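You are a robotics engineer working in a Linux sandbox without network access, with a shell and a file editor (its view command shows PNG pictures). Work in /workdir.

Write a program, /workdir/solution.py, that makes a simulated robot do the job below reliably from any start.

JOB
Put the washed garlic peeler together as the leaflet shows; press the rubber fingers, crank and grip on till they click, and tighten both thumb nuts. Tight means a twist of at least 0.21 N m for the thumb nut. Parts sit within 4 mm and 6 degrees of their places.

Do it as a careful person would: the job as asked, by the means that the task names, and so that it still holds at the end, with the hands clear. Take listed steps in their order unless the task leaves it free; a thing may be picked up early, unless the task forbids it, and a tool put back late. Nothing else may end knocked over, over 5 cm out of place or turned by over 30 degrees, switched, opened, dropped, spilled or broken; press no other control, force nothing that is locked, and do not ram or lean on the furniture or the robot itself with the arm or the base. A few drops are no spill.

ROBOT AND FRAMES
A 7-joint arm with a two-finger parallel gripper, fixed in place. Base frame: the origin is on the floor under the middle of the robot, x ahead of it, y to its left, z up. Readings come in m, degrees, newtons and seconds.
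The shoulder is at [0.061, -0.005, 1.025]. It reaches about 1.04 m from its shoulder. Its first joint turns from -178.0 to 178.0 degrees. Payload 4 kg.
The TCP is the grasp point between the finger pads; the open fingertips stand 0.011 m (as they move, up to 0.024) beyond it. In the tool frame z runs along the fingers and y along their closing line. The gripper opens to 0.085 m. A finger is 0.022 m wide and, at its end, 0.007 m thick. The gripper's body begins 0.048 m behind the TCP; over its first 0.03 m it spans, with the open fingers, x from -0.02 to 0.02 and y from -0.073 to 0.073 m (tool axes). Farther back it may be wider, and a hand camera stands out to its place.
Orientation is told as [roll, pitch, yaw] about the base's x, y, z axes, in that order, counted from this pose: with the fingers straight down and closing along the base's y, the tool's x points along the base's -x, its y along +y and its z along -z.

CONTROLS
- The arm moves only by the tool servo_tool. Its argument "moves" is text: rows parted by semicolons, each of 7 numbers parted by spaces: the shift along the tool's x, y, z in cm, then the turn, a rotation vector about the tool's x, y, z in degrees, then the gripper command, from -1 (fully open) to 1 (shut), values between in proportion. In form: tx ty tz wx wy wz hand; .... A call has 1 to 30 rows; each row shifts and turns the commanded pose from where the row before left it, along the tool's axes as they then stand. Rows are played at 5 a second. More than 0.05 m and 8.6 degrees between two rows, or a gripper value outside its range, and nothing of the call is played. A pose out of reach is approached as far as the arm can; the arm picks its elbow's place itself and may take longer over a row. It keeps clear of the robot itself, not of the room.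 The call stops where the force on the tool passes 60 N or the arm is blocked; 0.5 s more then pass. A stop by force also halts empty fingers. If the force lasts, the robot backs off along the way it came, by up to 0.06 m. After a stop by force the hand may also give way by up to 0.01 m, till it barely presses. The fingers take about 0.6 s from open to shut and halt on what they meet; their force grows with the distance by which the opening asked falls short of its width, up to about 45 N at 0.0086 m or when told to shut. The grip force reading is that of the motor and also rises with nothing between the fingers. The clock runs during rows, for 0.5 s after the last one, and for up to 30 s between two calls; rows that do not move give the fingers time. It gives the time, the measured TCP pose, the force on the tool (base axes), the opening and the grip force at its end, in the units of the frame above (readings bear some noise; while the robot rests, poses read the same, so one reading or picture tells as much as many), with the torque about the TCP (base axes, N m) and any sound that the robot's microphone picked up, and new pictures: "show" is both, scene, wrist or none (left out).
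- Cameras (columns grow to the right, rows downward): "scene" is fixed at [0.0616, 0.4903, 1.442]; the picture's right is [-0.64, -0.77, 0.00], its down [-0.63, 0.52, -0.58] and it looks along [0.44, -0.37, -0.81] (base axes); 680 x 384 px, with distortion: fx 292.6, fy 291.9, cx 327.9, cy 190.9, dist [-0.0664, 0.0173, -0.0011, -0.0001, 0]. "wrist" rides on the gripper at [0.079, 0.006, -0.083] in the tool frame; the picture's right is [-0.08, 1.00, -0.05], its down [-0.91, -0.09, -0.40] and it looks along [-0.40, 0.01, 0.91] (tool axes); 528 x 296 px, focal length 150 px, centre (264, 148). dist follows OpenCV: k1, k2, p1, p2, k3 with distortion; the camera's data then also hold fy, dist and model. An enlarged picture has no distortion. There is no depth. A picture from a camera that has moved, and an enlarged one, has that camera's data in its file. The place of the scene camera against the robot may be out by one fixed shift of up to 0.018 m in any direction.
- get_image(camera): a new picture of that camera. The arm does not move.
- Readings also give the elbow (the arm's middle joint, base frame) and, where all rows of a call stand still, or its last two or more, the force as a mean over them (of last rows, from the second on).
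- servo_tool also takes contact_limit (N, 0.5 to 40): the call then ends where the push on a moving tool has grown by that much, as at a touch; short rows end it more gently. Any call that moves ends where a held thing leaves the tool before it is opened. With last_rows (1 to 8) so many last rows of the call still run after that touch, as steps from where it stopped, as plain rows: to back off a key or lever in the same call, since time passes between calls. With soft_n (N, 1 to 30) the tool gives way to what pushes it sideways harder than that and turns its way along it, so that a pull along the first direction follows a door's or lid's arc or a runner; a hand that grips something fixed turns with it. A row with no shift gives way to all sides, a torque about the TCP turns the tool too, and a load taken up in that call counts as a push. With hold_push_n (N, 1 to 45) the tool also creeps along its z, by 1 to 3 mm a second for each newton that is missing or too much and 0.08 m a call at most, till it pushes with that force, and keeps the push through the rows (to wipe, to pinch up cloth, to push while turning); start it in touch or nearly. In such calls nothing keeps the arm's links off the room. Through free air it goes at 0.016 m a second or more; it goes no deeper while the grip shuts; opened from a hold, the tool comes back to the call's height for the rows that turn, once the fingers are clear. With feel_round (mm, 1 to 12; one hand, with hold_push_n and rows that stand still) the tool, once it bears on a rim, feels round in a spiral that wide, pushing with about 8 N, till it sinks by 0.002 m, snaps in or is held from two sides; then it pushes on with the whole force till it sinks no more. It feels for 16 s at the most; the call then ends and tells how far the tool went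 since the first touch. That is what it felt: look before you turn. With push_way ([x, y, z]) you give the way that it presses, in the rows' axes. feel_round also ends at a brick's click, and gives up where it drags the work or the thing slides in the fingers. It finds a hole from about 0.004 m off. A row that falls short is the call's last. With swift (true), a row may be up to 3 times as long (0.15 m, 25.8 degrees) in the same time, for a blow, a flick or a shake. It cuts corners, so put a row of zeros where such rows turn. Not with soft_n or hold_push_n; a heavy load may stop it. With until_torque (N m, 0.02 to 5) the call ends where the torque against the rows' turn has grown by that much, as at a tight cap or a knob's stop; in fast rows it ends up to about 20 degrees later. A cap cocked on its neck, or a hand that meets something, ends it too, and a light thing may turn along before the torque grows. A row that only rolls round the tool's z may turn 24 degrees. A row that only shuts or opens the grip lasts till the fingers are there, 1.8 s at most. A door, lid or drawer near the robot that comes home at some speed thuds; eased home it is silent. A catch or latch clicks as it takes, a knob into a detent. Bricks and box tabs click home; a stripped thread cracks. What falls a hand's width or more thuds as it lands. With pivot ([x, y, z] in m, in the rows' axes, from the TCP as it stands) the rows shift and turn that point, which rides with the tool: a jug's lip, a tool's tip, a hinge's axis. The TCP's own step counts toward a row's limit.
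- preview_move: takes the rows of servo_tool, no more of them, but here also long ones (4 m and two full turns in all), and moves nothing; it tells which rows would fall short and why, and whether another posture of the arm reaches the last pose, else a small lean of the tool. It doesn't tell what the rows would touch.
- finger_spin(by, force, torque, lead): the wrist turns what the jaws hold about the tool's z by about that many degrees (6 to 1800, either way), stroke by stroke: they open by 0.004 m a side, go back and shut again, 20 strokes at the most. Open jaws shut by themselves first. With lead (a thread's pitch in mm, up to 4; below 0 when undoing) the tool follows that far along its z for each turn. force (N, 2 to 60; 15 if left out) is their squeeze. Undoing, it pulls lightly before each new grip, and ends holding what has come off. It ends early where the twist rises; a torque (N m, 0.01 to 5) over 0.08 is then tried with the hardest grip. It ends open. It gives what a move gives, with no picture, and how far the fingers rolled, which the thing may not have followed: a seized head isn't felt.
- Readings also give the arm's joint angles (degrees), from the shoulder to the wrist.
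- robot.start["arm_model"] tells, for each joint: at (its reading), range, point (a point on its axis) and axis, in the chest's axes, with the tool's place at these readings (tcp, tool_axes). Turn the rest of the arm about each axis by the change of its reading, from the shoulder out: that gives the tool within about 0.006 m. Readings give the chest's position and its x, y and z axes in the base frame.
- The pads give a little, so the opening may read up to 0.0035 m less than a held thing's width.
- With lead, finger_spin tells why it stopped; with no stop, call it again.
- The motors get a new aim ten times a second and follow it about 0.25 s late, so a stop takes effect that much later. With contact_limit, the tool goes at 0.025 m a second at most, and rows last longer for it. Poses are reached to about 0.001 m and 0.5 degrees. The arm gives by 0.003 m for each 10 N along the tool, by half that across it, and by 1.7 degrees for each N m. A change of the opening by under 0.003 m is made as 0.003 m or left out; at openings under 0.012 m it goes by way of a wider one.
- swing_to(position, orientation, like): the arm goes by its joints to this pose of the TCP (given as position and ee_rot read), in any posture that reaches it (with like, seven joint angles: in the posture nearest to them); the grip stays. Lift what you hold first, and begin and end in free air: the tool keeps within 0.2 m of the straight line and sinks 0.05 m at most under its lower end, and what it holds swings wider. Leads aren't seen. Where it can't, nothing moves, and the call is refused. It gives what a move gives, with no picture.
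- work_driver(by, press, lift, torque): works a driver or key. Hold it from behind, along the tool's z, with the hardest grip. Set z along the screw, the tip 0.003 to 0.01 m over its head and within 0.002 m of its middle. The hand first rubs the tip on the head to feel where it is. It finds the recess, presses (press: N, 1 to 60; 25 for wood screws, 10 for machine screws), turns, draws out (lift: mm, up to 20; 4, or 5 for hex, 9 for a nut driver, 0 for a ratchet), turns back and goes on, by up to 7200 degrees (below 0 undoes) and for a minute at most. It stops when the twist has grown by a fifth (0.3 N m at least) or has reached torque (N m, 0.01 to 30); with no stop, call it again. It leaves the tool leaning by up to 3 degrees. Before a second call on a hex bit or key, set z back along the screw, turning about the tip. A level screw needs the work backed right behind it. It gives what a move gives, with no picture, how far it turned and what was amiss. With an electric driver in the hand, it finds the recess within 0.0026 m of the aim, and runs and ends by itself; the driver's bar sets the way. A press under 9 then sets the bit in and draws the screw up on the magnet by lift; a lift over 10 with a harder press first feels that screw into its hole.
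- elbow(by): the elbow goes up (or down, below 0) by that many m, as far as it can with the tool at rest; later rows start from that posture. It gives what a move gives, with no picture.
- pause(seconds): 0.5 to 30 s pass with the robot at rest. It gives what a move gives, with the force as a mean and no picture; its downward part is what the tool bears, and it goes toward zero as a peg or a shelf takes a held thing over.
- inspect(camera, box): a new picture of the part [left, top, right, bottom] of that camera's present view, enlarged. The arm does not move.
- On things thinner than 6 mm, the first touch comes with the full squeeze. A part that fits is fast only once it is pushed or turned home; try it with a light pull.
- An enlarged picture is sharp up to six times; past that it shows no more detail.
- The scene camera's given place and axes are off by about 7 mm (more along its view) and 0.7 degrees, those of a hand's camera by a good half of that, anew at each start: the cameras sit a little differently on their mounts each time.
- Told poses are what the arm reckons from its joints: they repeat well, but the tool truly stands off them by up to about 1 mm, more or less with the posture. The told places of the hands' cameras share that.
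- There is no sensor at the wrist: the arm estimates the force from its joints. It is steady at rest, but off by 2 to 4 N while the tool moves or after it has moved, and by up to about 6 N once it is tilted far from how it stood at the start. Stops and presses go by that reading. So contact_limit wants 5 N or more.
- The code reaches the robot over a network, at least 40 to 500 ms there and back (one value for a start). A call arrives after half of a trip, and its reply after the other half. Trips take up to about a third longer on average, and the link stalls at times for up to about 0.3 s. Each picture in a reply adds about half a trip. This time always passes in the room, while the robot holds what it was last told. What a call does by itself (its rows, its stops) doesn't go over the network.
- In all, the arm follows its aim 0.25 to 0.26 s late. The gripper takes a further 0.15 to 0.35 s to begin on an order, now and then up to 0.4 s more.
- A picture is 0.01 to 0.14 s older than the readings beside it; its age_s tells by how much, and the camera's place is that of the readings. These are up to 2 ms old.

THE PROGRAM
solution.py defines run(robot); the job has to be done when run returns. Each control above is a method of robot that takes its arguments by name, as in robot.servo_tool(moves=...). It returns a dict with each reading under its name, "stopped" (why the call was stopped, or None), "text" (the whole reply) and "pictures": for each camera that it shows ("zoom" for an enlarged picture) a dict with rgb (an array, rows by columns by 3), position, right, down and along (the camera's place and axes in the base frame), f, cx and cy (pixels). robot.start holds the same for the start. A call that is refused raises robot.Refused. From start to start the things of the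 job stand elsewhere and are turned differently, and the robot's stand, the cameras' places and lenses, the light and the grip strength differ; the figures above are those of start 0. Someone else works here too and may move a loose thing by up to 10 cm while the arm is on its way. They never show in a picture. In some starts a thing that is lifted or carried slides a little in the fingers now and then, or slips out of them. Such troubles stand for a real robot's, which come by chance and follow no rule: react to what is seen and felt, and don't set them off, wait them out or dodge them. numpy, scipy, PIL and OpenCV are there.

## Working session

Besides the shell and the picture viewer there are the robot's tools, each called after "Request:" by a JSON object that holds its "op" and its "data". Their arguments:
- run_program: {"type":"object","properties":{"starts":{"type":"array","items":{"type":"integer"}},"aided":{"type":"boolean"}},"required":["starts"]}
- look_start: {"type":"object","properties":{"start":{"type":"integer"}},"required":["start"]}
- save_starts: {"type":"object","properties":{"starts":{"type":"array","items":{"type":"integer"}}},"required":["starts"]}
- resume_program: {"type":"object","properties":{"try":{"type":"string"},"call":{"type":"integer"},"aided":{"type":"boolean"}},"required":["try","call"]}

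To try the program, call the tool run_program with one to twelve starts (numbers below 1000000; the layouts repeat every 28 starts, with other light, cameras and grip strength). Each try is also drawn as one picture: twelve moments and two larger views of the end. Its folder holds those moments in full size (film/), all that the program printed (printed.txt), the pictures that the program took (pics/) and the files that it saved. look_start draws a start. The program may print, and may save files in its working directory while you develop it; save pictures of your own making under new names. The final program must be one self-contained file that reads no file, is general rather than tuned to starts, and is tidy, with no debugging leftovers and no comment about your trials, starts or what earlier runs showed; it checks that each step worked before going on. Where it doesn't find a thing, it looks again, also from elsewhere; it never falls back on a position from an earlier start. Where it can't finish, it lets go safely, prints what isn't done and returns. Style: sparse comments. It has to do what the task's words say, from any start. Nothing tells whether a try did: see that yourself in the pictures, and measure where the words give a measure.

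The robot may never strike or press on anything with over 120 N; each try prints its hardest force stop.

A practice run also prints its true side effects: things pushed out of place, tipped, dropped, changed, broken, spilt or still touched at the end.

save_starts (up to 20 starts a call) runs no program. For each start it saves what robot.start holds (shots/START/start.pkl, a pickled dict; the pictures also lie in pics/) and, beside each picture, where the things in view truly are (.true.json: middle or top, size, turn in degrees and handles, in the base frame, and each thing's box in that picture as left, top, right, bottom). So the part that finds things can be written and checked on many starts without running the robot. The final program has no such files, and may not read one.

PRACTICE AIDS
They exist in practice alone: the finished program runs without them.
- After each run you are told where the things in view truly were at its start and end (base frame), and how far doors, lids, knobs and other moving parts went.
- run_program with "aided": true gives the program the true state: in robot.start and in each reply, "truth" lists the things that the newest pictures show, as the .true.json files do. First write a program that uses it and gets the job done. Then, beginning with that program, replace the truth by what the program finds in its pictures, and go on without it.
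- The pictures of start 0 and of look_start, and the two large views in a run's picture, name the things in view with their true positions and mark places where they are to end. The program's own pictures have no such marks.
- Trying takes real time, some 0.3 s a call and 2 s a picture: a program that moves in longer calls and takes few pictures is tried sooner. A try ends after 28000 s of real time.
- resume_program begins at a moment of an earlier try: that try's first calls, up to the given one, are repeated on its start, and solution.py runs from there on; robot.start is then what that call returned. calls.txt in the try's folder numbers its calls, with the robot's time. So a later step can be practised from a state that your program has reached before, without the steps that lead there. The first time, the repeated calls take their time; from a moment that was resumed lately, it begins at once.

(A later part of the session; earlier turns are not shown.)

```bash
cd /workdir && ls runs | tail -20 && wc -l src/* && cat src/80_job.py
```

```text
018_start0
019_start143
020_start143
021_start143
022_start143
023_start150
024_start145
024_start150
025_start150
025_start154
025_start155
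025_start156
025_start157
025_start158
025_start159
025_start160
025_start161
025_start162
025_start163
025_start164
  105 src/00_head.py
  117 src/10_solids.py
  132 src/20_parts.py
  206 src/30_view.py
  176 src/40_arm.py
  139 src/50_eyes.py
  166 src/55_find.py
  195 src/60_bench.py
  140 src/70_plan.py
  471 src/80_job.py
 1847 total
# ---------------------------------------------------------------- handling parts

class Hand:
    """Takes parts up, carries them and sets them down."""

    def __init__(self, bench):
        self.bench, self.arm, self.planner = bench, bench.arm, Planner(bench)
        self.width, self.last_place, self.unfound = 0, self.arm.pose.p, set()

    def rise(self, by):
        return self.arm.follow([self.arm.eased(q) for q in line(self.arm.aim, self.arm.aim.moved(Z * by), 0.02)])

    def hover(self, tool, height):
        """Goes above a tool pose; one that can't be got to is shunned from then on."""
        self.planner.failed.append(tool)
        self.bench.travel(tool.moved(Z * height))
        self.planner.failed.pop()

    def lower(self, tool, careful=0.0):
        """Feels down to a pose; a touch counts once it has stopped the tool twice in one place."""
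        for _ in range(4):
            height = self.arm.pose.p[2]
            if not self.arm.feel_to(tool, 8, careful) or not tool.p[2] + 3 * MM < self.arm.pose.p[2] < height - MM:
                return
            careful = 5 * MM

    def back_off(self):
        arm, bench = self.arm, self.bench
        if bench.held and arm.width < 0.5 * self.width:
            bench.held = None
        if not bench.held and arm.opening < arm.width - MM:
            arm.grip(min(WIDEST, arm.width + 8 * MM))
        self.last_place = arm.pose.p
        self.rise(0.05 * (arm.pose.p[2] < bench.table + 0.3))

    def tool_for(self, goal):
        return goal @ self.bench.held.pose.inv

    def best_goal(self, goals):
        return self.planner.destination(self.bench.held, self.width, goals, self.bench.cloud())[1]

    def approach(self, kind):
        """Moves over a loose part of that kind and makes sure of what lies there."""
        bench, arm = self.bench, self.arm
        for _ in range(5):
            things = [thing for thing in bench.loose if thing.kind is kind]
            if not things or set(bench.missing()) - self.unfound:
                bench.search(self.last_place)
                self.unfound = set(bench.missing())
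                continue
            thing = min(things, key=lambda t: t.lying + t.tries + norm(t.middle - arm.pose.p))
            self.last_place, bearing = thing.middle, arm.bearing(thing.middle)
            radius = np.clip(norm((thing.middle - arm.shoulder)[:2]), 0.3, 0.78)
            arm.opening = kind.width + SLACK
            place = np.r_[(arm.shoulder + level(bearing) * radius)[:2], bench.table + 0.21]
            bench.travel(Pose(place, pointing_down(bearing) @ turn(Y * 15 * (radius > 0.4))))
            bench.review(thing.middle)
            if thing in bench.loose:
                return thing
        raise Trouble(f"the {kind.name} isn't found")

    def line_up_on(self, thing, goals):
        """Chooses a grasp and brings the open jaws over it, as a close look corrects it."""
        thing.tries += 1
        for _ in range(3):
            grasp = self.planner.grasp(thing, goals) or self.planner.grasp(thing, self.planner.table_goals(thing))
            if not grasp:
                raise Trouble(f"the {thing.kind.name} lies where it can't be taken")
            self.arm.opening, before = grasp.width + SLACK, replace(thing)
            clear = thing.points[:, 2].max() + 0.015 - lowest(hand_boxes(grasp.width)[:2], grasp.tool)
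            self.hover(grasp.tool, clear)
            self.bench.examine(thing)
            motion = thing.pose @ before.pose.inv
            if norm(thing.middle - before.middle) < 5 * MM and norm(turn_of(motion.R)) < 10:
                self.arm.go((motion @ grasp.tool).moved(Z * (clear - 0.01)))
                return replace(grasp, tool=motion @ grasp.tool)
        raise Trouble(f"the pictures of the {thing.kind.name} don't agree")

    def fetch(self, thing, goals):
        bench, arm, name = self.bench, self.arm, thing.kind.name
        grasp = self.line_up_on(thing, goals)
        self.planner.failed.append(grasp.tool)
        self.lower(grasp.tool)
        if norm(arm.pose.p - grasp.tool.p) > 2.5 * MM:
            raise Trouble(f"the jaws don't get down round the {name}")
        arm.grip(0)
        if not 0.7 * grasp.width - MM < arm.width < grasp.width + 2.5 * MM:
            raise Trouble(f"the jaws didn't get the {name}")
        self.planner.failed.pop()
        bench.loose.remove(thing)
        bench.held, self.width = Thing(thing.kind, grasp.hold), arm.width
        self.check_hold()
        if self.rise(0.02):
            raise Trouble(f"the {name} didn't come up")

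    def check_hold(self, may_have_slid=False):
        """Sees how the part sits between the jaws."""
        bench, arm, others = self.bench, self.arm, self.bench.others()
        if arm.width < 0.5 * self.width:
            raise Trouble(f"the {bench.held.kind.name} slipped out")
        view = bench.eyes.look(arm.pose @ bench.held.points, 0.01)
        thing = bench.held.carried(view.tool)
        pads = view.tool @ upright(Z * (fingertip(arm.width) - 6 * MM))
        spin = 2 * bool(thing.kind.period)
        guesses = [(thing, [1, 0.3, 0.3, 0.3, 1, spin], 0)]
        for sag, swing in product((0, 6 * MM), (0, 12, -12)) if may_have_slid else ():
            slid = thing.carried(about(pads.p, swing, pads.R[:, 1]).moved(-Z * sag))
            guesses.append((slid, [3, 0.3, 3, 0.3, 6, spin], 0.08))
        best = 0.25
        for guess, play, doubt in guesses:
            found = guess.carried(fit([view], [guess], pads, play, 5 * MM, others))
            score = bench.finder.rate([view], found, others) - doubt
            if score > best:
                best, bench.held.pose = score, view.tool.inv @ found.pose

    def let_go(self):
        thing, self.bench.held = Thing(self.bench.held.kind, self.arm.pose @ self.bench.held.pose), None
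        self.arm.grip(self.width + 9 * MM)
        self.last_place = thing.middle
        self.rise(thing.points[:, 2].max() + 0.02 - lowest(hand_boxes(self.arm.width)[:2], self.arm.pose))
        return thing

    def set_down(self):
        """Sets the part on the table, upright if the hold allows."""
        bench, arm = self.bench, self.arm
        goal = self.best_goal(self.planner.table_goals(bench.held.carried(arm.pose)))
        if not goal:
            return self.lay_aside()
        self.hover(self.tool_for(goal), 0.016)
        self.check_hold(may_have_slid=True)
        tool = self.tool_for(goal)
        if not self.planner.allows(tool, self.width):
            raise Trouble(f"the {bench.held.kind.name} has slid in the jaws")
        arm.go(tool.moved(Z * 5 * MM))
        arm.feel_to(tool.moved(-Z * 0.8 * MM), 6)
        bench.loose.append(replace(self.let_go(), pose=goal))
        return bench.loose[-1]

    def lay_aside(self):
        """Lowers the part onto a bare place just as it hangs; it has to be found again afterwards."""
        bench, arm = self.bench, self.arm
        spot = bench.free_spots(bench.held.carried(arm.pose))[0][1]
        tool = Pose(spot, pointing_down(arm.bearing(spot)))
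        points = tool @ bench.held.points
        tool = tool.moved(spot - np.r_[points.mean(0)[:2], points[:, 2].min()])
        bench.travel(tool.moved(Z * 0.03))
        self.lower(tool.moved(-Z * 0.015))
        self.let_go()

    def press(self, force, farthest=7 * MM):
        """Pushes down, harder and harder and free of side force, till a click is heard or a limit is reached."""
        arm, start, way = self.arm, self.arm.pose, np.zeros(3)
        while "snap" not in arm.sounds and arm.force[2] < force and start.p[2] - arm.pose.p[2] < farthest and way[2] > -0.05:
            step = np.r_[(0.7 * (start.p - arm.pose.p) + arm.force * MM / 4)[:2], -3 * MM]
            way += step
            if arm.go(arm.aim.moved(step), 1.6 * MM):
                return
        arm.go(arm.aim.moved(arm.pose.p - start.p - way + Z * MM), 4 * MM)
        arm.aim = arm.pose

    def press_on(self, thing, top, straddle, force):
        """Presses on a point with the fingertips, which stand that far apart."""
        arm, planner, cloud = self.arm, self.planner, self.bench.cloud(thing)
        arm.opening = straddle
        tool = min((Pose(top + Z * fingertip(straddle), pointing_down(yaw)) for yaw in range(0, 360, 15)),
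                   key=lambda q: planner.effort(q) + min(20, planner.crowding(q, straddle, cloud)))
        self.hover(tool, 0.018)
        planner.failed.append(tool)
        self.lower(tool.moved(-Z * 3 * MM))
        self.press(force, arm.pose.p[2] - tool.p[2] + 6 * MM)
        self.rise(0.02)


# ---------------------------------------------------------------- the job

GAP = 7 * MM
ROTOR_TILT = 5
PITCH, NUT_SEAT, TIGHT = 1.25 * MM, 99, 0.35


@dataclass(frozen=True)
class Seat:
    """Where a part belongs on its parent, in mm.

    It slides down by `depth`, of which the last `snug` may be tight. It can be pressed at the height `top`
    with the fingertips `straddle` apart. The parent is measured within `window` of the seat."""
    name: str
    parent: str
    place: tuple
    depth: float
    snug: float = 8
    top: float = 0
    straddle: float = 0
    window: float = 150
    fit: str = "loose"


STEPS = [
    Seat("pan", "base", (0, 0, 14), 48, top=12, straddle=13),
    Seat("collar", "base", (0, 0, 26), 36, top=12, straddle=13),
    Seat("rotor", "base", (0, 0, 38), 24, top=106.7),
    *(Seat("finger", "rotor", (*peg, 4), 9, snug=4, top=30, fit="click") for peg in PEGS),
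    Seat("drum", "pan", (0, 0, 3), 128),
    Seat("lid", "base", (0, 0, 92), 53, window=200),
    Seat("bush", "rotor", (0, 0, 54), 52.7, snug=5, top=17, straddle=16, window=45, fit="tight"),
    Seat("stopper", "lid", (*TUBE, 12.3), 11.7, top=24, window=45, fit="tight"),
    *(Seat("nut", "base", (*rod, 106.3), 9, snug=3, window=25, fit="thread") for rod in RODS),
    Seat("crank", "rotor", (0, 0, 95.7), 11, snug=5, top=20, window=35, fit="click"),
    Seat("grip", "crank", (*CRANK_PIN, 6.4), 10.8, snug=5, top=35, fit="click"),
]


class Job:
    def __init__(self, robot):
        self.bench = Bench(robot)
        self.arm, self.eyes, self.hand = self.bench.arm, self.bench.eyes, Hand(self.bench)
        self.to_do, self.placed, self.home = list(STEPS), {}, False

    def run(self):
        self.attempt(3, self.bench.get_bearings)
        while self.to_do:
            self.attempt(9, self.mount, self.to_do[0])
            self.to_do.pop(0)

    def attempt(self, tries, step, *arguments):
        for left in reversed(range(tries)):
            try:
                return step(*arguments)
            except (Trouble, self.bench.robot.Refused) as trouble:
                self.hand.back_off()
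                if not left:
                    raise Trouble(trouble)
                print("Trying again:", trouble)

    def mount(self, seat):
        if seat not in self.placed:
            self.install(seat)
        if seat.fit == "thread":
            self.screw_down(seat)
        else:
            self.secure(seat)

    def place_of(self, seat):
        return self.bench.part(seat.parent).pose @ (np.array(seat.place) * self.bench.scale)

    def seat_goals(self, seat):
        place, rise, yaws = self.place_of(seat), seat.depth * self.bench.scale + GAP, range(0, 360, 15)
        if seat.name == "lid":
            yaws = self.bench.part("base").pose.yaw + np.array([0, 180])
        if seat.name == "crank":
            yaws = [self.bench.part("lid").pose.yaw]

        def goals(held):
            if between(held.pose.axis, -Z) < (14 if seat.fit == "click" else 50):
                yield from ((0, upright(place, yaw), rise) for yaw in yaws)

        return goals

    def install(self, seat):
        """Brings a part to its seat, by way of the table where it has to be stood up or taken anew."""
        bench, hand, thing = self.bench, self.hand, None
        for _ in range(6):
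            if not bench.held:
                hand.fetch(thing or hand.approach(bench.kinds[seat.name]), self.seat_goals(seat))
            bench.held.tries += 1
            if bench.held.tries > 2:
                thing = hand.lay_aside()
            elif goal := hand.best_goal(self.seat_goals(seat)):
                return self.insert(seat, goal)
            else:
                thing = hand.set_down()
        raise Trouble(f"the {seat.name} can't be held the right way")

    def look_past_part(self, points, tool):
        """A picture of some points, from near above the tool pose, that the held part hides little of."""
        bench, arm, cloud = self.bench, self.arm, self.bench.cloud()
        top = max(thing.points[:, 2].max() for thing in bench.built + bench.loose)
        above = tool.moved(Z * (top + 0.025 - (tool @ bench.held.points)[:, 2].min()))

        def worth(shift):
            q = arm.eased(above.moved(turn(Z * above.yaw) @ shift))
            if gaps(hand_boxes(arm.width), q, cloud).min() < 0.012 or norm(arm.wrist(q)[:2]) < 0.2:
                return -1 - norm(shift)
            return self.eyes.imagine(q).sees(points[::1 + len(points) // 200], [bench.held.carried(q)]).mean() - norm(shift)

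        shift = max((np.array([x, y, 0]) for x in (0, -0.04, -0.08, -0.12, 0.04) for y in (0, 0.08, -0.08)), key=worth)
        self.hand.hover(above.moved(turn(Z * above.yaw) @ shift), 0)
        return self.eyes.look(points)

    def sight(self, seat, tool):
        """Measures where the seat is, with the arm posed much as it will be when the part goes on."""
        bench, parent = self.bench, self.bench.part(seat.parent)
        entry = self.place_of(seat) + Z * seat.depth * bench.scale
        points = parent.points[norm(parent.points - entry) < seat.window * MM]
        view = self.look_past_part(points, tool)
        group = [thing for thing in bench.built if thing is parent or thing.kind.name == seat.name == "finger"]
        blockers = [*bench.others(*group), bench.held.carried(view.tool)]
        frame, play = upright(points.mean(0)), [3, 3, 0, 0, 0, 4 * (seat.window > 100 and parent.kind.period > 0)]
        found = carried(group, turn_on_shaft(view, group, blockers)) if seat.name == "grip" else group
        found = carried(found, fit([view], found, frame, play, 8 * MM, blockers))
        if seat.name == "finger":
            found = carried(found, turn_on_shaft(view, found, blockers))
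            found = carried(found, fit([view], found, frame, play, 0.1 * MM, blockers))
        score = bench.finder.rate([view], found[0], blockers + found[1:])
        if score < 0.25:
            bench.find_peeler()
            raise Trouble(f"the {seat.parent} isn't where it was")
        for thing, seen in zip(group, found):
            thing.pose = seen.pose

    def line_up(self, seat, goal):
        """Brings the held part just over the mouth of its seat; gives the pose in which it is home."""
        bench, hand, depth = self.bench, self.hand, seat.depth * self.bench.scale
        parent = bench.part(seat.parent)
        yaw = goal.yaw - parent.pose.yaw
        self.sight(seat, hand.tool_for(goal))
        goal = upright(self.place_of(seat), parent.pose.yaw + yaw)
        hand.hover(hand.tool_for(goal), depth + GAP + 8 * MM)
        hand.check_hold(may_have_slid=True)
        tool = hand.tool_for(goal)
        if not hand.planner.allows(tool, hand.width) or self.arm.go(tool.moved(Z * (depth + 3 * MM))):
            raise Trouble(f"the {seat.name} can't be lined up as it is held")
        return goal

    def slide_on(self, seat, goal):
        """Lowers the part as far as it goes with a light touch; tells by how many mm it stays short."""
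        arm, hand, tool = self.arm, self.hand, self.hand.tool_for(goal)

        def short():
            return (arm.pose.p - hand.tool_for(goal).p)[2] / MM

        hand.lower(tool.moved(-Z * 1.5 * MM), careful=7 * MM)
        if short() > 1.8:
            hand.check_hold(may_have_slid=True)
        for slack in 0, 1:
            if short() > seat.snug + slack and norm((hand.tool_for(goal).p - tool.p)[:2]) < 2.5 * MM:
                arm.follow([arm.aim] * 5, hold_push_n=8, feel_round=4 + 2 * slack, push_way=(-arm.aim.R[2]).tolist())
                arm.aim = arm.pose
                hand.lower(Pose(arm.pose.p - Z * (short() + 1.5) * MM, tool.R))
        if short() > seat.snug + 1 or arm.width < 0.5 * hand.width:
            hand.rise(seat.depth * self.bench.scale - short() * MM)
            raise Trouble(f"the {seat.name} doesn't go on")
        return short()

    def insert(self, seat, goal):
        arm, hand = self.arm, self.hand
        goal, arm.sounds = self.line_up(seat, goal), ""
        short = self.slide_on(seat, goal)
        self.home = seat.fit == "loose" and short < 1.8
        if seat.fit == "click":
            arm.go(self.yielding(seat) @ arm.aim, 2 * MM)
            hand.press(32)
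        elif seat.fit != "thread" and not self.home:
            hand.press(18, (short + 1) * MM)
        thing = hand.let_go()
        self.placed[seat] = replace(thing, pose=upright(self.place_of(seat), thing.pose.yaw))
        self.bench.built.append(self.placed[seat])

    def yielding(self, seat):
        """How a seat moves under a push: the rotor tips on its collar."""
        place = self.place_of(seat)
        axis = unit(cross(Z, place - self.bench.part("base").pose.p))
        return about(place, ROTOR_TILT * (seat.name == "finger"), axis)

    def secure(self, seat):
        """Presses a part home where it isn't yet, and makes sure of it by ear or eye."""
        thing, clicks = self.placed[seat], seat.fit == "click"
        if not self.home and seat.top and not (clicks and "snap" in self.arm.sounds):
            self.arm.sounds = ""
            top = self.yielding(seat) @ (thing.pose.p + Z * seat.top * self.bench.scale)
            self.hand.press_on(thing, top, seat.straddle * MM, 50 if clicks else 42)
        if "snap" in self.arm.sounds if clicks else self.glance(thing):
            return
        high = (self.measure(seat) - self.place_of(seat))[2]
        if high > (1 if clicks else 3) * MM:
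            self.home = False
            if not seat.top or high > (seat.snug + 1) * MM:
                self.bench.loose.append(self.unplace(seat))
            raise Trouble(f"the {seat.name} isn't home")

    def unplace(self, seat):
        self.bench.built.remove(self.placed[seat])
        return self.placed.pop(seat)

    def glance(self, thing):
        """Whether the part shows in its place from where the hand is."""
        view, others = self.eyes.look(thing.points), self.bench.others(thing)
        play = [1, 1, 0, 0, 0, 5 * bool(thing.kind.period)]
        found = thing.carried(fit([view], [thing], upright(thing.middle), play, 3 * MM, others))
        score = self.bench.finder.rate([view], found, others)
        if score < 0.4 or norm(found.pose.p - thing.pose.p) > 2.5 * MM:
            return False
        thing.pose = upright(thing.pose.p, found.pose.yaw)
        return True

    def measure(self, seat):
        """Where a placed part is, from two sides; one that is off its seat counts as loose or lost again."""
        bench, thing, views = self.bench, self.placed[seat], []
        bearing, others = self.arm.bearing(thing.pose.p), bench.others(thing)
        above = np.r_[thing.pose.p[:2], max(part.points[:, 2].max() for part in bench.built) + 0.055]
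        for side in 90, -90:
            bench.travel(Pose(above + level(bearing + side) * 0.06, pointing_down(bearing)))
            views.append(self.eyes.look(thing.points, 0.02))
        play = [2, 2, 8, 1, 1, 5 * bool(thing.kind.period)]
        found = thing.carried(fit(views, [thing], upright(thing.middle), play, 6 * MM, others))
        score = bench.finder.rate(views, found, others)
        if score < 0.3:
            self.unplace(seat)
            raise Trouble(f"the {seat.name} isn't seen in its place")
        thing.pose = upright(found.pose.p, found.pose.yaw)
        if norm((thing.pose.p - self.place_of(seat))[:2]) > 9 * MM:
            bench.loose.append(self.unplace(seat))
            raise Trouble(f"the {seat.name} stands beside its place")
        return thing.pose.p

    def nut_gap(self, seat):
        return self.measure(seat)[2] - self.bench.table - NUT_SEAT * self.bench.scale

    def spin(self, seat, by):
        """Turns a nut down by that far at most; tells whether it was tight already."""
        arm, nut = self.arm, self.placed[seat]
        tool = Pose(nut.pose @ nut.kind.handle + Z * fingertip(nut.kind.width), pointing_down(arm.bearing(nut.pose.p)))
        arm.opening = nut.kind.width + SLACK
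        self.hand.hover(tool, 0.016)
        self.hand.lower(tool)
        if norm(arm.pose.p - tool.p) > 2.5 * MM:
            raise Trouble("the jaws don't get down round a nut")
        stop = arm.command("finger_spin", by=float(np.clip(360 * by / PITCH, 30, 1800)), torque=TIGHT, lead=PITCH / MM)
        arm.opening, rolled = max(arm.width, nut.kind.width + 9 * MM), arm.reply.get("fingers rolled", 0)
        seated = self.bench.table + NUT_SEAT * self.bench.scale - nut.pose.p[2]
        nut.pose = nut.pose.moved(Z * max(seated, arm.pose.p[2] - tool.p[2]))
        self.hand.rise(0.025)
        slips_at = re.search(r"at about ([\d.]+) N m", stop or "")
        return rolled < 45 and "torque asked for" in (stop or "") or bool(slips_at) and float(slips_at[1]) > 0.27

    def screw_down(self, seat):
        """One nut tightened alone would lever the lid up, so the first stops short till the second is down."""
        nuts = [other for other in self.placed if other.fit == "thread"]
        leave = (2.5 if len(nuts) == 1 else 1) * MM
        for _ in range(5):
            gap = self.nut_gap(seat)
            if gap < leave + 1.2 * MM:
                break
            self.spin(seat, gap - leave)
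        else:
            raise Trouble("a nut doesn't run down its rod")
        if len(nuts) == 2:
            if not any(map(all, pairwise(self.spin(nut, 3 * MM) for nut in nuts * 7))):
                raise Trouble("a nut doesn't come tight")
            if max(map(self.nut_gap, nuts)) > 2.5 * MM:
                raise Trouble("a nut is tight short of the lid")

    def withdraw(self):
        """Sets down what the hand still holds and takes it well clear."""
        if self.bench.held:
            self.hand.lay_aside()
        self.bench.lookout(self.arm.bearing(self.arm.pose.p), 0.4)


def run(robot):
    cv2.setNumThreads(1)
    job = Job(robot)
    try:
        job.run()
        print("The peeler is together and both nuts are tight.")
    except Trouble as trouble:
        print(f"Stopped: {trouble}. Not done:", ", ".join(seat.name for seat in job.to_do))
    try:
        job.attempt(3, job.withdraw)
    except Trouble as trouble:
        print("The hand couldn't withdraw:", trouble)
```

```bash
cd /workdir && cat src/60_bench.py src/70_plan.py
```

```text
# ---------------------------------------------------------------- what lies where

WORK_DEPTH = 0.283  # rough guess of the table's depth under the shoulder, good only for aiming the first pictures
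LOOKOUT = 0.36
SEEN = 0.42


def ring(point, radius):
    return point + level(np.arange(0, 360, 30.0)) * radius


class Bench:
    """Knows what lies where, keeps that up to date by looking, and moves the hand clear of it."""

    def __init__(self, robot):
        self.robot, self.arm = robot, Arm(robot)
        self.eyes = Eyes(robot, self.arm)
        self.table = self.arm.shoulder[2] - WORK_DEPTH
        self.loose, self.built, self.boards, self.mistakes = [], [], [], []
        self.held = None

    def others(self, *things):
        return [other for other in self.loose + self.built + self.boards if other not in things]

    def cloud(self, *without):
        return np.concatenate([np.zeros((0, 3)), *(thing.points for thing in self.others(*without))])

    def part(self, name):
        return next(thing for thing in self.built if thing.kind.name == name)

    def missing(self):
        have = [thing.kind for thing in [*self.loose, *self.built, self.held] if thing]
        return [kind for kind in self.kinds.values() if have.count(kind) < kind.count]

    def travel(self, goal):
        """Up, across and down; a long way leads over everything, as things may have been moved."""
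        arm, cloud, boxes = self.arm, self.cloud(), hand_boxes(max(self.arm.width, self.arm.opening))
        if self.held:
            boxes = np.r_[boxes, [np.c_[self.held.points.min(0), self.held.points.max(0)]]]
        else:
            arm.untangle(arm.bearing(goal.p), self.table + LOOKOUT)
        floor = self.table
        if norm((goal.p - arm.pose.p)[:2]) > 0.13:
            floor = max((thing.points[:, 2].max() for thing in self.loose + self.built), default=np.inf)
        for height in self.table + np.arange(0.06, LOOKOUT + 0.01, 0.02):
            poses = map(arm.eased, arm.crossing(goal, height)) if height > floor else [None]
            if all(q and lowest(boxes, q) > floor + 0.02 and gaps(boxes, q, cloud).min() > 0.018 for q in poses):
                break
        way = arm.crossing(goal, height)
        for _ in range(2):
            stop = arm.glide(*arm.crossing(goal, height))
            arm.lift_elbow()
            if not stop and arm.pose.p[2] > goal.p[2] + 2 * MM:
                stop = arm.glide(goal)
            if stop != "out of reach":
                break
        if stop and "left the tool" not in stop:
            arm.retrace(way)
        if stop:
            raise Trouble(f"the arm was stopped on its way: {stop}")

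    def lookout(self, bearing, radius, lean=0):
        bearing = min(bearing, FARTHEST_LEFT + 12)
        place = np.r_[(self.arm.shoulder + level(bearing) * radius)[:2], self.table + LOOKOUT]
        self.travel(Pose(place, turn(Z * bearing) @ turn(-Y * lean) @ pointing_down(0)))

    def tour(self, bearing, spread=1.0):
        """Stops at places from which the whole table is seen."""
        side = spread * (1 if wrap(self.arm.bearing(self.arm.pose.p) - bearing) < 0 else -1)
        for radius, angle, lean in (0.35, -42, 0), (0.35, 0, 0), (0.35, 42, 0), (0.55, 28, 20), (0.55, 0, 20), (0.55, -28, 20):
            yield self.lookout(bearing + angle * side, radius, lean)

    def spot_base(self):
        for bearing in None, 0, 50, -50, 100, -100:
            if bearing is not None:
                self.lookout(bearing, 0.45, 15)
            for camera in "scene", "wrist":
                base = find_plate(View(self.robot.get_image(camera=camera)["pictures"][camera]), self.table)
                if base and norm(base.p - self.arm.shoulder) < 1:
                    return base
        raise Trouble("the base isn't found")

    def get_bearings(self):
        """Calibrates the camera on the base and the jaws, which gives the table's height too, and finds all things."""
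        self.eyes.error = upright([0, 0, 0])
        base, eyes = self.spot_base(), self.eyes
        bearing = self.arm.bearing(base.p)
        views, plates, pads = [], [], []
        for _ in self.tour(bearing):
            views.append(eyes.overview())
            plates.append(eyes.look(ring(base.p, 0.14)))
        guesses = [guess for guess in (find_plate(view, self.table) for view in views) if guess] or [base]
        base = min(guesses, key=lambda a: sum(norm(a.p - b.p) for b in guesses))
        for spin, self.arm.opening in (-120, WIDEST), (0, 0.05), (120, 0.018):
            self.travel(Pose(base.p + Z * 0.18, pointing_down(bearing + spin)))
            plates.append(eyes.look(ring(base.p, 0.13)))
            pads.append(eyes.look(self.arm.pose @ corners(hand_boxes(self.arm.width)[:2]), 0.006))
        eyes.error, base, self.scale, quality = calibrate(plates, pads, base)
        if quality < 0.7:
            raise Trouble("the pictures of the base don't agree")
        for view in views:
            view.camera = view.told @ eyes.error
        self.table, self.kinds, self.finder = base.p[2], make_kinds(self.scale), Finder(views, base)
        self.built = [Thing(self.kinds["base"], base)]
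        self.take_stock(views)
        self.known_table = cv2.convexHull(np.float32([thing.middle[:2] for thing in self.loose + self.built]))

    def take_stock(self, views):
        bearing = self.arm.bearing(self.part("base").middle)
        leaflet = self.finder.leaflet(views, self.arm.shoulder, bearing, self.table)
        self.boards, self.loose = [leaflet] if leaflet.score > 0.5 else self.boards, []
        fan = np.concatenate([self.arm.shoulder + level(bearing + np.arange(-70, 71, 10)) * r for r in (0.15, 0.97)])
        self.collect(views, fan, every_way=False)
        self.collect(views, fan)

    def collect(self, views, area, every_way=True, height=0):
        """Adds the missing parts that the pictures show within the area, resting that high over the table."""
        if not self.missing():
            return
        for thing in self.finder.candidates(views, self.missing(), area, self.table + height,
                                            self.built + self.boards, every_way, on_table=not height):
            if any(other.kind is thing.kind and norm(other.middle - thing.middle) < 8 * MM for other in self.mistakes):
                continue
            taken = self.loose + [t for t in self.built if t.kind.radius < 0.03 and t.middle[2] > self.table + height]
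            if thing.score > SEEN and thing.kind in self.missing() and not any(overlap(thing, t) for t in taken):
                self.loose.append(thing)

    def review(self, place):
        """Checks from where the hand is that things round a place still lie there; finds those that were moved."""
        view = self.eyes.look(ring(place, 0.17))
        for thing in [t for t in self.loose if norm(t.middle - place) < 0.17 + t.kind.radius]:
            others = self.others(thing)
            if view.sees(thing.points[::9], others).mean() > 0.7 and self.finder.rate([view], thing, others) < 0.3:
                self.loose.remove(thing)
        self.collect([view], ring(place, 0.25))

    def views_round(self, place, span):
        bearing, radius = self.arm.bearing(place), norm((place - self.arm.shoulder)[:2])
        views = []
        for side in -1, 1:
            self.lookout(bearing + side * 6 / radius, np.clip(radius - 0.1, 0.33, 0.6), 20 * (radius > 0.4))
            views.append(self.eyes.look(ring(np.r_[place[:2], self.table], span)))
        return views

    def search(self, place):
        """Looks for missing parts round a place, then on the peeler, and then over the whole table."""
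        base = self.part("base").middle
        self.collect(self.views_round(place, 0.2), ring(place, 0.3))
        if self.missing():
            views = self.views_round(base, 0.14)
            for thing in reversed(self.built):
                if thing.kind.deck:
                    self.collect(views, ring(base, thing.kind.radius), height=thing.pose.p[2] + thing.kind.deck - self.table)
        for spread in 1.3, 0.7:
            if self.missing():
                self.take_stock([self.eyes.overview() for _ in self.tour(self.arm.bearing(base), spread)])
                self.mistakes = []

    def find_peeler(self):
        """Finds the base anew, with all that stands on it."""
        base = self.part("base")
        found = self.finder.candidates(self.views_round(base.middle, 0.22), [base.kind], ring(base.middle, 0.3), self.table)[0]
        motion = min((found.turned(angle).pose @ base.pose.inv for angle in (0, 180)), key=lambda m: abs(m.yaw))
        if found.score > 0.25 and norm(motion @ base.points - base.points).max() > 4 * MM:
            for thing in self.built:
                thing.pose = upright(motion.p * [1, 1, 0], motion.yaw) @ thing.pose

    def examine(self, thing):
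        """A close look at a loose thing."""
        view = self.eyes.look(thing.points)
        guesses = [thing, thing.upended()] if 180 in thing.kind.tips and not thing.lying else [thing]
        found = max((self.finder.settle([view], guess, self.others(thing), 8 * MM, on_table=False) for guess in guesses),
                    key=lambda t: t.score - 0.02 * (t.pose.tilt > 90))
        if found.score < SEEN:
            self.loose.remove(thing)
            self.mistakes.append(thing)
            raise Trouble(f"the {thing.kind.name} isn't where it was seen")
        thing.pose, thing.score = found.pose, found.score

    def free_spots(self, thing):
        """A few bare places on the table within easy reach, with their costs."""
        hull = self.known_table[:, 0]
        cells = grid(hull.min(0), hull.max(0), 0.015, self.table).reshape(-1, 3)
        inside = np.array([cv2.pointPolygonTest(self.known_table, tuple(cell[:2]), True) for cell in cells])
        room = cKDTree(self.cloud(thing)[::3, :2]).query(cells[:, :2], distance_upper_bound=0.2)[0] - thing.kind.radius
        costs = (np.maximum(0, 0.07 - room) / 0.03) ** 2 + np.maximum(0, 0.04 - inside) / 0.04
        costs += ((norm((cells - self.arm.shoulder)[:, :2]) - 0.47) / 0.16) ** 4 + norm(cells - thing.middle) / 0.25
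        costs[(inside < 0) | (room < min(0.012, room[inside >= 0].max()))] = np.inf
        spots = []
        while len(spots) < 4 and np.isfinite(costs.min()):
            spots.append((costs.min(), cells[costs.argmin()]))
            costs[norm(cells - spots[-1][1]) < 0.07] = np.inf
        return spots


# ---------------------------------------------------------------- planning grasps

SLACK = 14 * MM
STEEPEST = 61


@dataclass
class Grasp:
    """A tool pose, the width between the jaws there, and the thing's pose in the tool frame."""
    tool: Pose
    width: float
    hold: Pose


def pad_reach(R, way, width):
    """How far the rounded pads stand out from the TCP in that direction."""
    x, _, z = way @ R
    return (fingertip(width) - 5 * MM) * z + 6 * MM * abs(x) + 5 * MM * np.hypot(x, z)


def grasps(thing):
    """Yields the ways to take a resting thing, with their costs. The jaws always close on the level."""
    kind, pose = thing.kind, thing.pose
    foot = np.r_[thing.middle[:2], thing.points[:, 2].min() + 1.5 * MM]

    def over(point, R, width):
        p = point - R[:, 2] * (fingertip(width) - 7 * MM)
        return Pose(np.r_[p[:2], point[2] + pad_reach(R, -Z, width)], R)

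    for pitch in 0, 15, -15, 30, -30, 38, -38, 45, -45, 52, -52, 60, -60:
        cost = abs(pitch) / 30 * (1 if pitch > 0 else 1.5)
        if thing.lying:
            for twist, quarter in product((0, 15, -15), range(4)):
                lined_up = thing.turned(twist).pose
                R = pointing_down(heading(lined_up.axis) + 90 * quarter) @ turn(Y * pitch)
                width = kind.height if quarter % 2 else kind.width
                tool = over(foot + Z * max(0, kind.radius - 11 * MM), R, width)
                if quarter % 2 == 0:
                    ahead = (lined_up @ kind.handle - tool.p) @ lined_up.axis + pad_reach(R, -lined_up.axis, width)
                    tool = tool.moved(lined_up.axis * ahead)
                yield cost / 2 + abs(twist) / 6 + quarter % 2 * 2, Grasp(tool, width, tool.inv @ lined_up)
        elif abs(pitch) <= 45:
            for yaw in range(0, 360, 15):
                R = pointing_down(pose.yaw * bool(kind.period) + yaw) @ turn(Y * pitch)
                points = [pose @ kind.handle if pose.tilt < 45 else foot]
                if kind.name == "drum":
                    points = [pose.p + Z * kind.handle[2] + R[:, 1] * kind.handle[1] * side for side in (1, -1)]
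                for point in points:
                    tool = over(point, R, kind.width)
                    x, y, _ = tool.inv @ thing.middle if kind.period == 360 else (0, 0, 0)
                    yield cost + (abs(y) + max(x, 0) / 2) / 0.025, Grasp(tool, kind.width, tool.inv @ pose)


def passes(cloud, a, b, within):
    """Whether the line from a to b comes that near to any of the points."""
    points, way = cloud[cloud[:, 2] > min(a[2], b[2]) - within] - a, b - a
    return (norm(points - np.clip(points @ way / (way @ way), 0, 1)[:, None] * way) < within).any()


class Planner:
    def __init__(self, bench):
        self.bench, self.arm, self.failed = bench, bench.arm, []

    def effort(self, tool):
        strain = max(self.arm.strain(tool), (abs(self.arm.attitude(tool)[3]) - 70) / 95)
        again = sum(norm(tool.p - q.p) < 0.03 and norm(turn_of(tool.R.T @ q.R)) < 20 for q in self.failed)
        return 3 * strain ** 2 + 4 * again if strain < 1 else np.inf

    def crowding(self, tool, width, cloud):
        boxes = hand_boxes(width)
        boxes[:2, 2, 1] -= 2.5 * MM
        if lowest(boxes[6:], tool) < self.bench.table + 8 * MM:
            return np.inf
        if passes(cloud, self.arm.shoulder, self.arm.shoulder + self.arm.wrist(tool), 0.06):
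            return np.inf
        room = gaps(boxes, tool, cloud)
        wanted = np.where(np.arange(len(room)) < 6, 10, 20) * MM
        if room.min() < 1.2 * MM:
            return np.inf
        eye = tool @ self.bench.eyes.mount.p
        hidden = passes(cloud, eye, eye + 0.65 * (tool.p - eye), 0.016)
        return 4 * np.sum(np.maximum(0, 1 - room / wanted) ** 2) + 3 * hidden

    def allows(self, tool, width):
        return np.isfinite(self.crowding(tool, width + 4 * MM, self.bench.cloud()))

    def destination(self, held, width, goals, cloud, limit=np.inf):
        """The cheapest of the goals for a thing that is held so: its cost and pose."""
        best, options = (np.inf, None), []
        for cost, goal, rise in goals(held):
            tool = goal @ held.pose.inv
            options.append((cost + self.effort(tool.moved(Z * rise)), goal, tool))
        for cost, goal, tool in sorted(options, key=lambda option: option[0]):
            if cost >= min(best[0], limit):
                break
            best = min(best, (cost + self.crowding(tool, width + 8 * MM, cloud), goal), key=lambda option: option[0])
        return best

    def grasp(self, thing, goals):
        """The best grasp with which the thing can also be set down at one of the goals, or None."""
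        cloud, own = self.bench.cloud(thing), thing.points[thing.kind.points[:, 2] > thing.kind.handle[2]]
        options = []
        for cost, grasp in grasps(thing):
            if next(goals(Thing(thing.kind, grasp.hold)), None):
                options.append((cost + self.effort(grasp.tool), grasp))
        best, choice, tried = np.inf, None, 0
        for cost, grasp in sorted(options, key=lambda option: option[0]):
            if cost + 0.1 * tried >= best:
                break
            pads = grasp.tool @ (Z * fingertip(grasp.width))
            beyond = own[norm((own - pads)[:, :2]) > 0.04]
            cost += self.crowding(grasp.tool, grasp.width + SLACK, np.r_[cloud, beyond])
            if cost < best:
                cost += self.destination(Thing(thing.kind, grasp.hold), grasp.width, goals, cloud, best - cost)[0]
                tried += 1
            if cost < best:
                best, choice, tried = cost, grasp, 0
        return choice

    def table_goals(self, thing):
        """Goals on the bare table: upright, or else lying so that it can be stood up next."""
        spots, cloud, yaws = self.bench.free_spots(thing), self.bench.cloud(thing), range(0, 360, 20)
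        standing, lying = [(cost, spot, yaw) for (cost, spot), yaw in product(spots, yaws)], []
        for cost, spot, yaw in standing if thing.pose.tilt > 45 else ():
            tool = Pose(spot + Z * 0.02, pointing_down(yaw + 180) @ turn(Y * 52))
            lying.append((2 * cost + 7 + self.effort(tool) + self.crowding(tool, thing.kind.width + SLACK, cloud), spot, yaw))
        lying = sorted(lying, key=lambda option: option[0])[:20]

        def goals(held):
            axis = held.pose.axis
            for up, places in (axis, standing), (unit(axis * axis[2] - Z), lying * int(abs(axis[2]) < 0.9)):
                lean = between(up, -Z)
                rest = held.kind.resting(aligning(up, Z) @ held.pose.R)
                rest = upright([0, 0, 0], -heading(rest.axis + 1e-3 * rest.R[:, 0])) @ rest
                for cost, spot, yaw in places * int(lean < STEEPEST):
                    yield cost + (lean / 45) ** 2, upright(spot, yaw) @ rest, 0

        return goals
```

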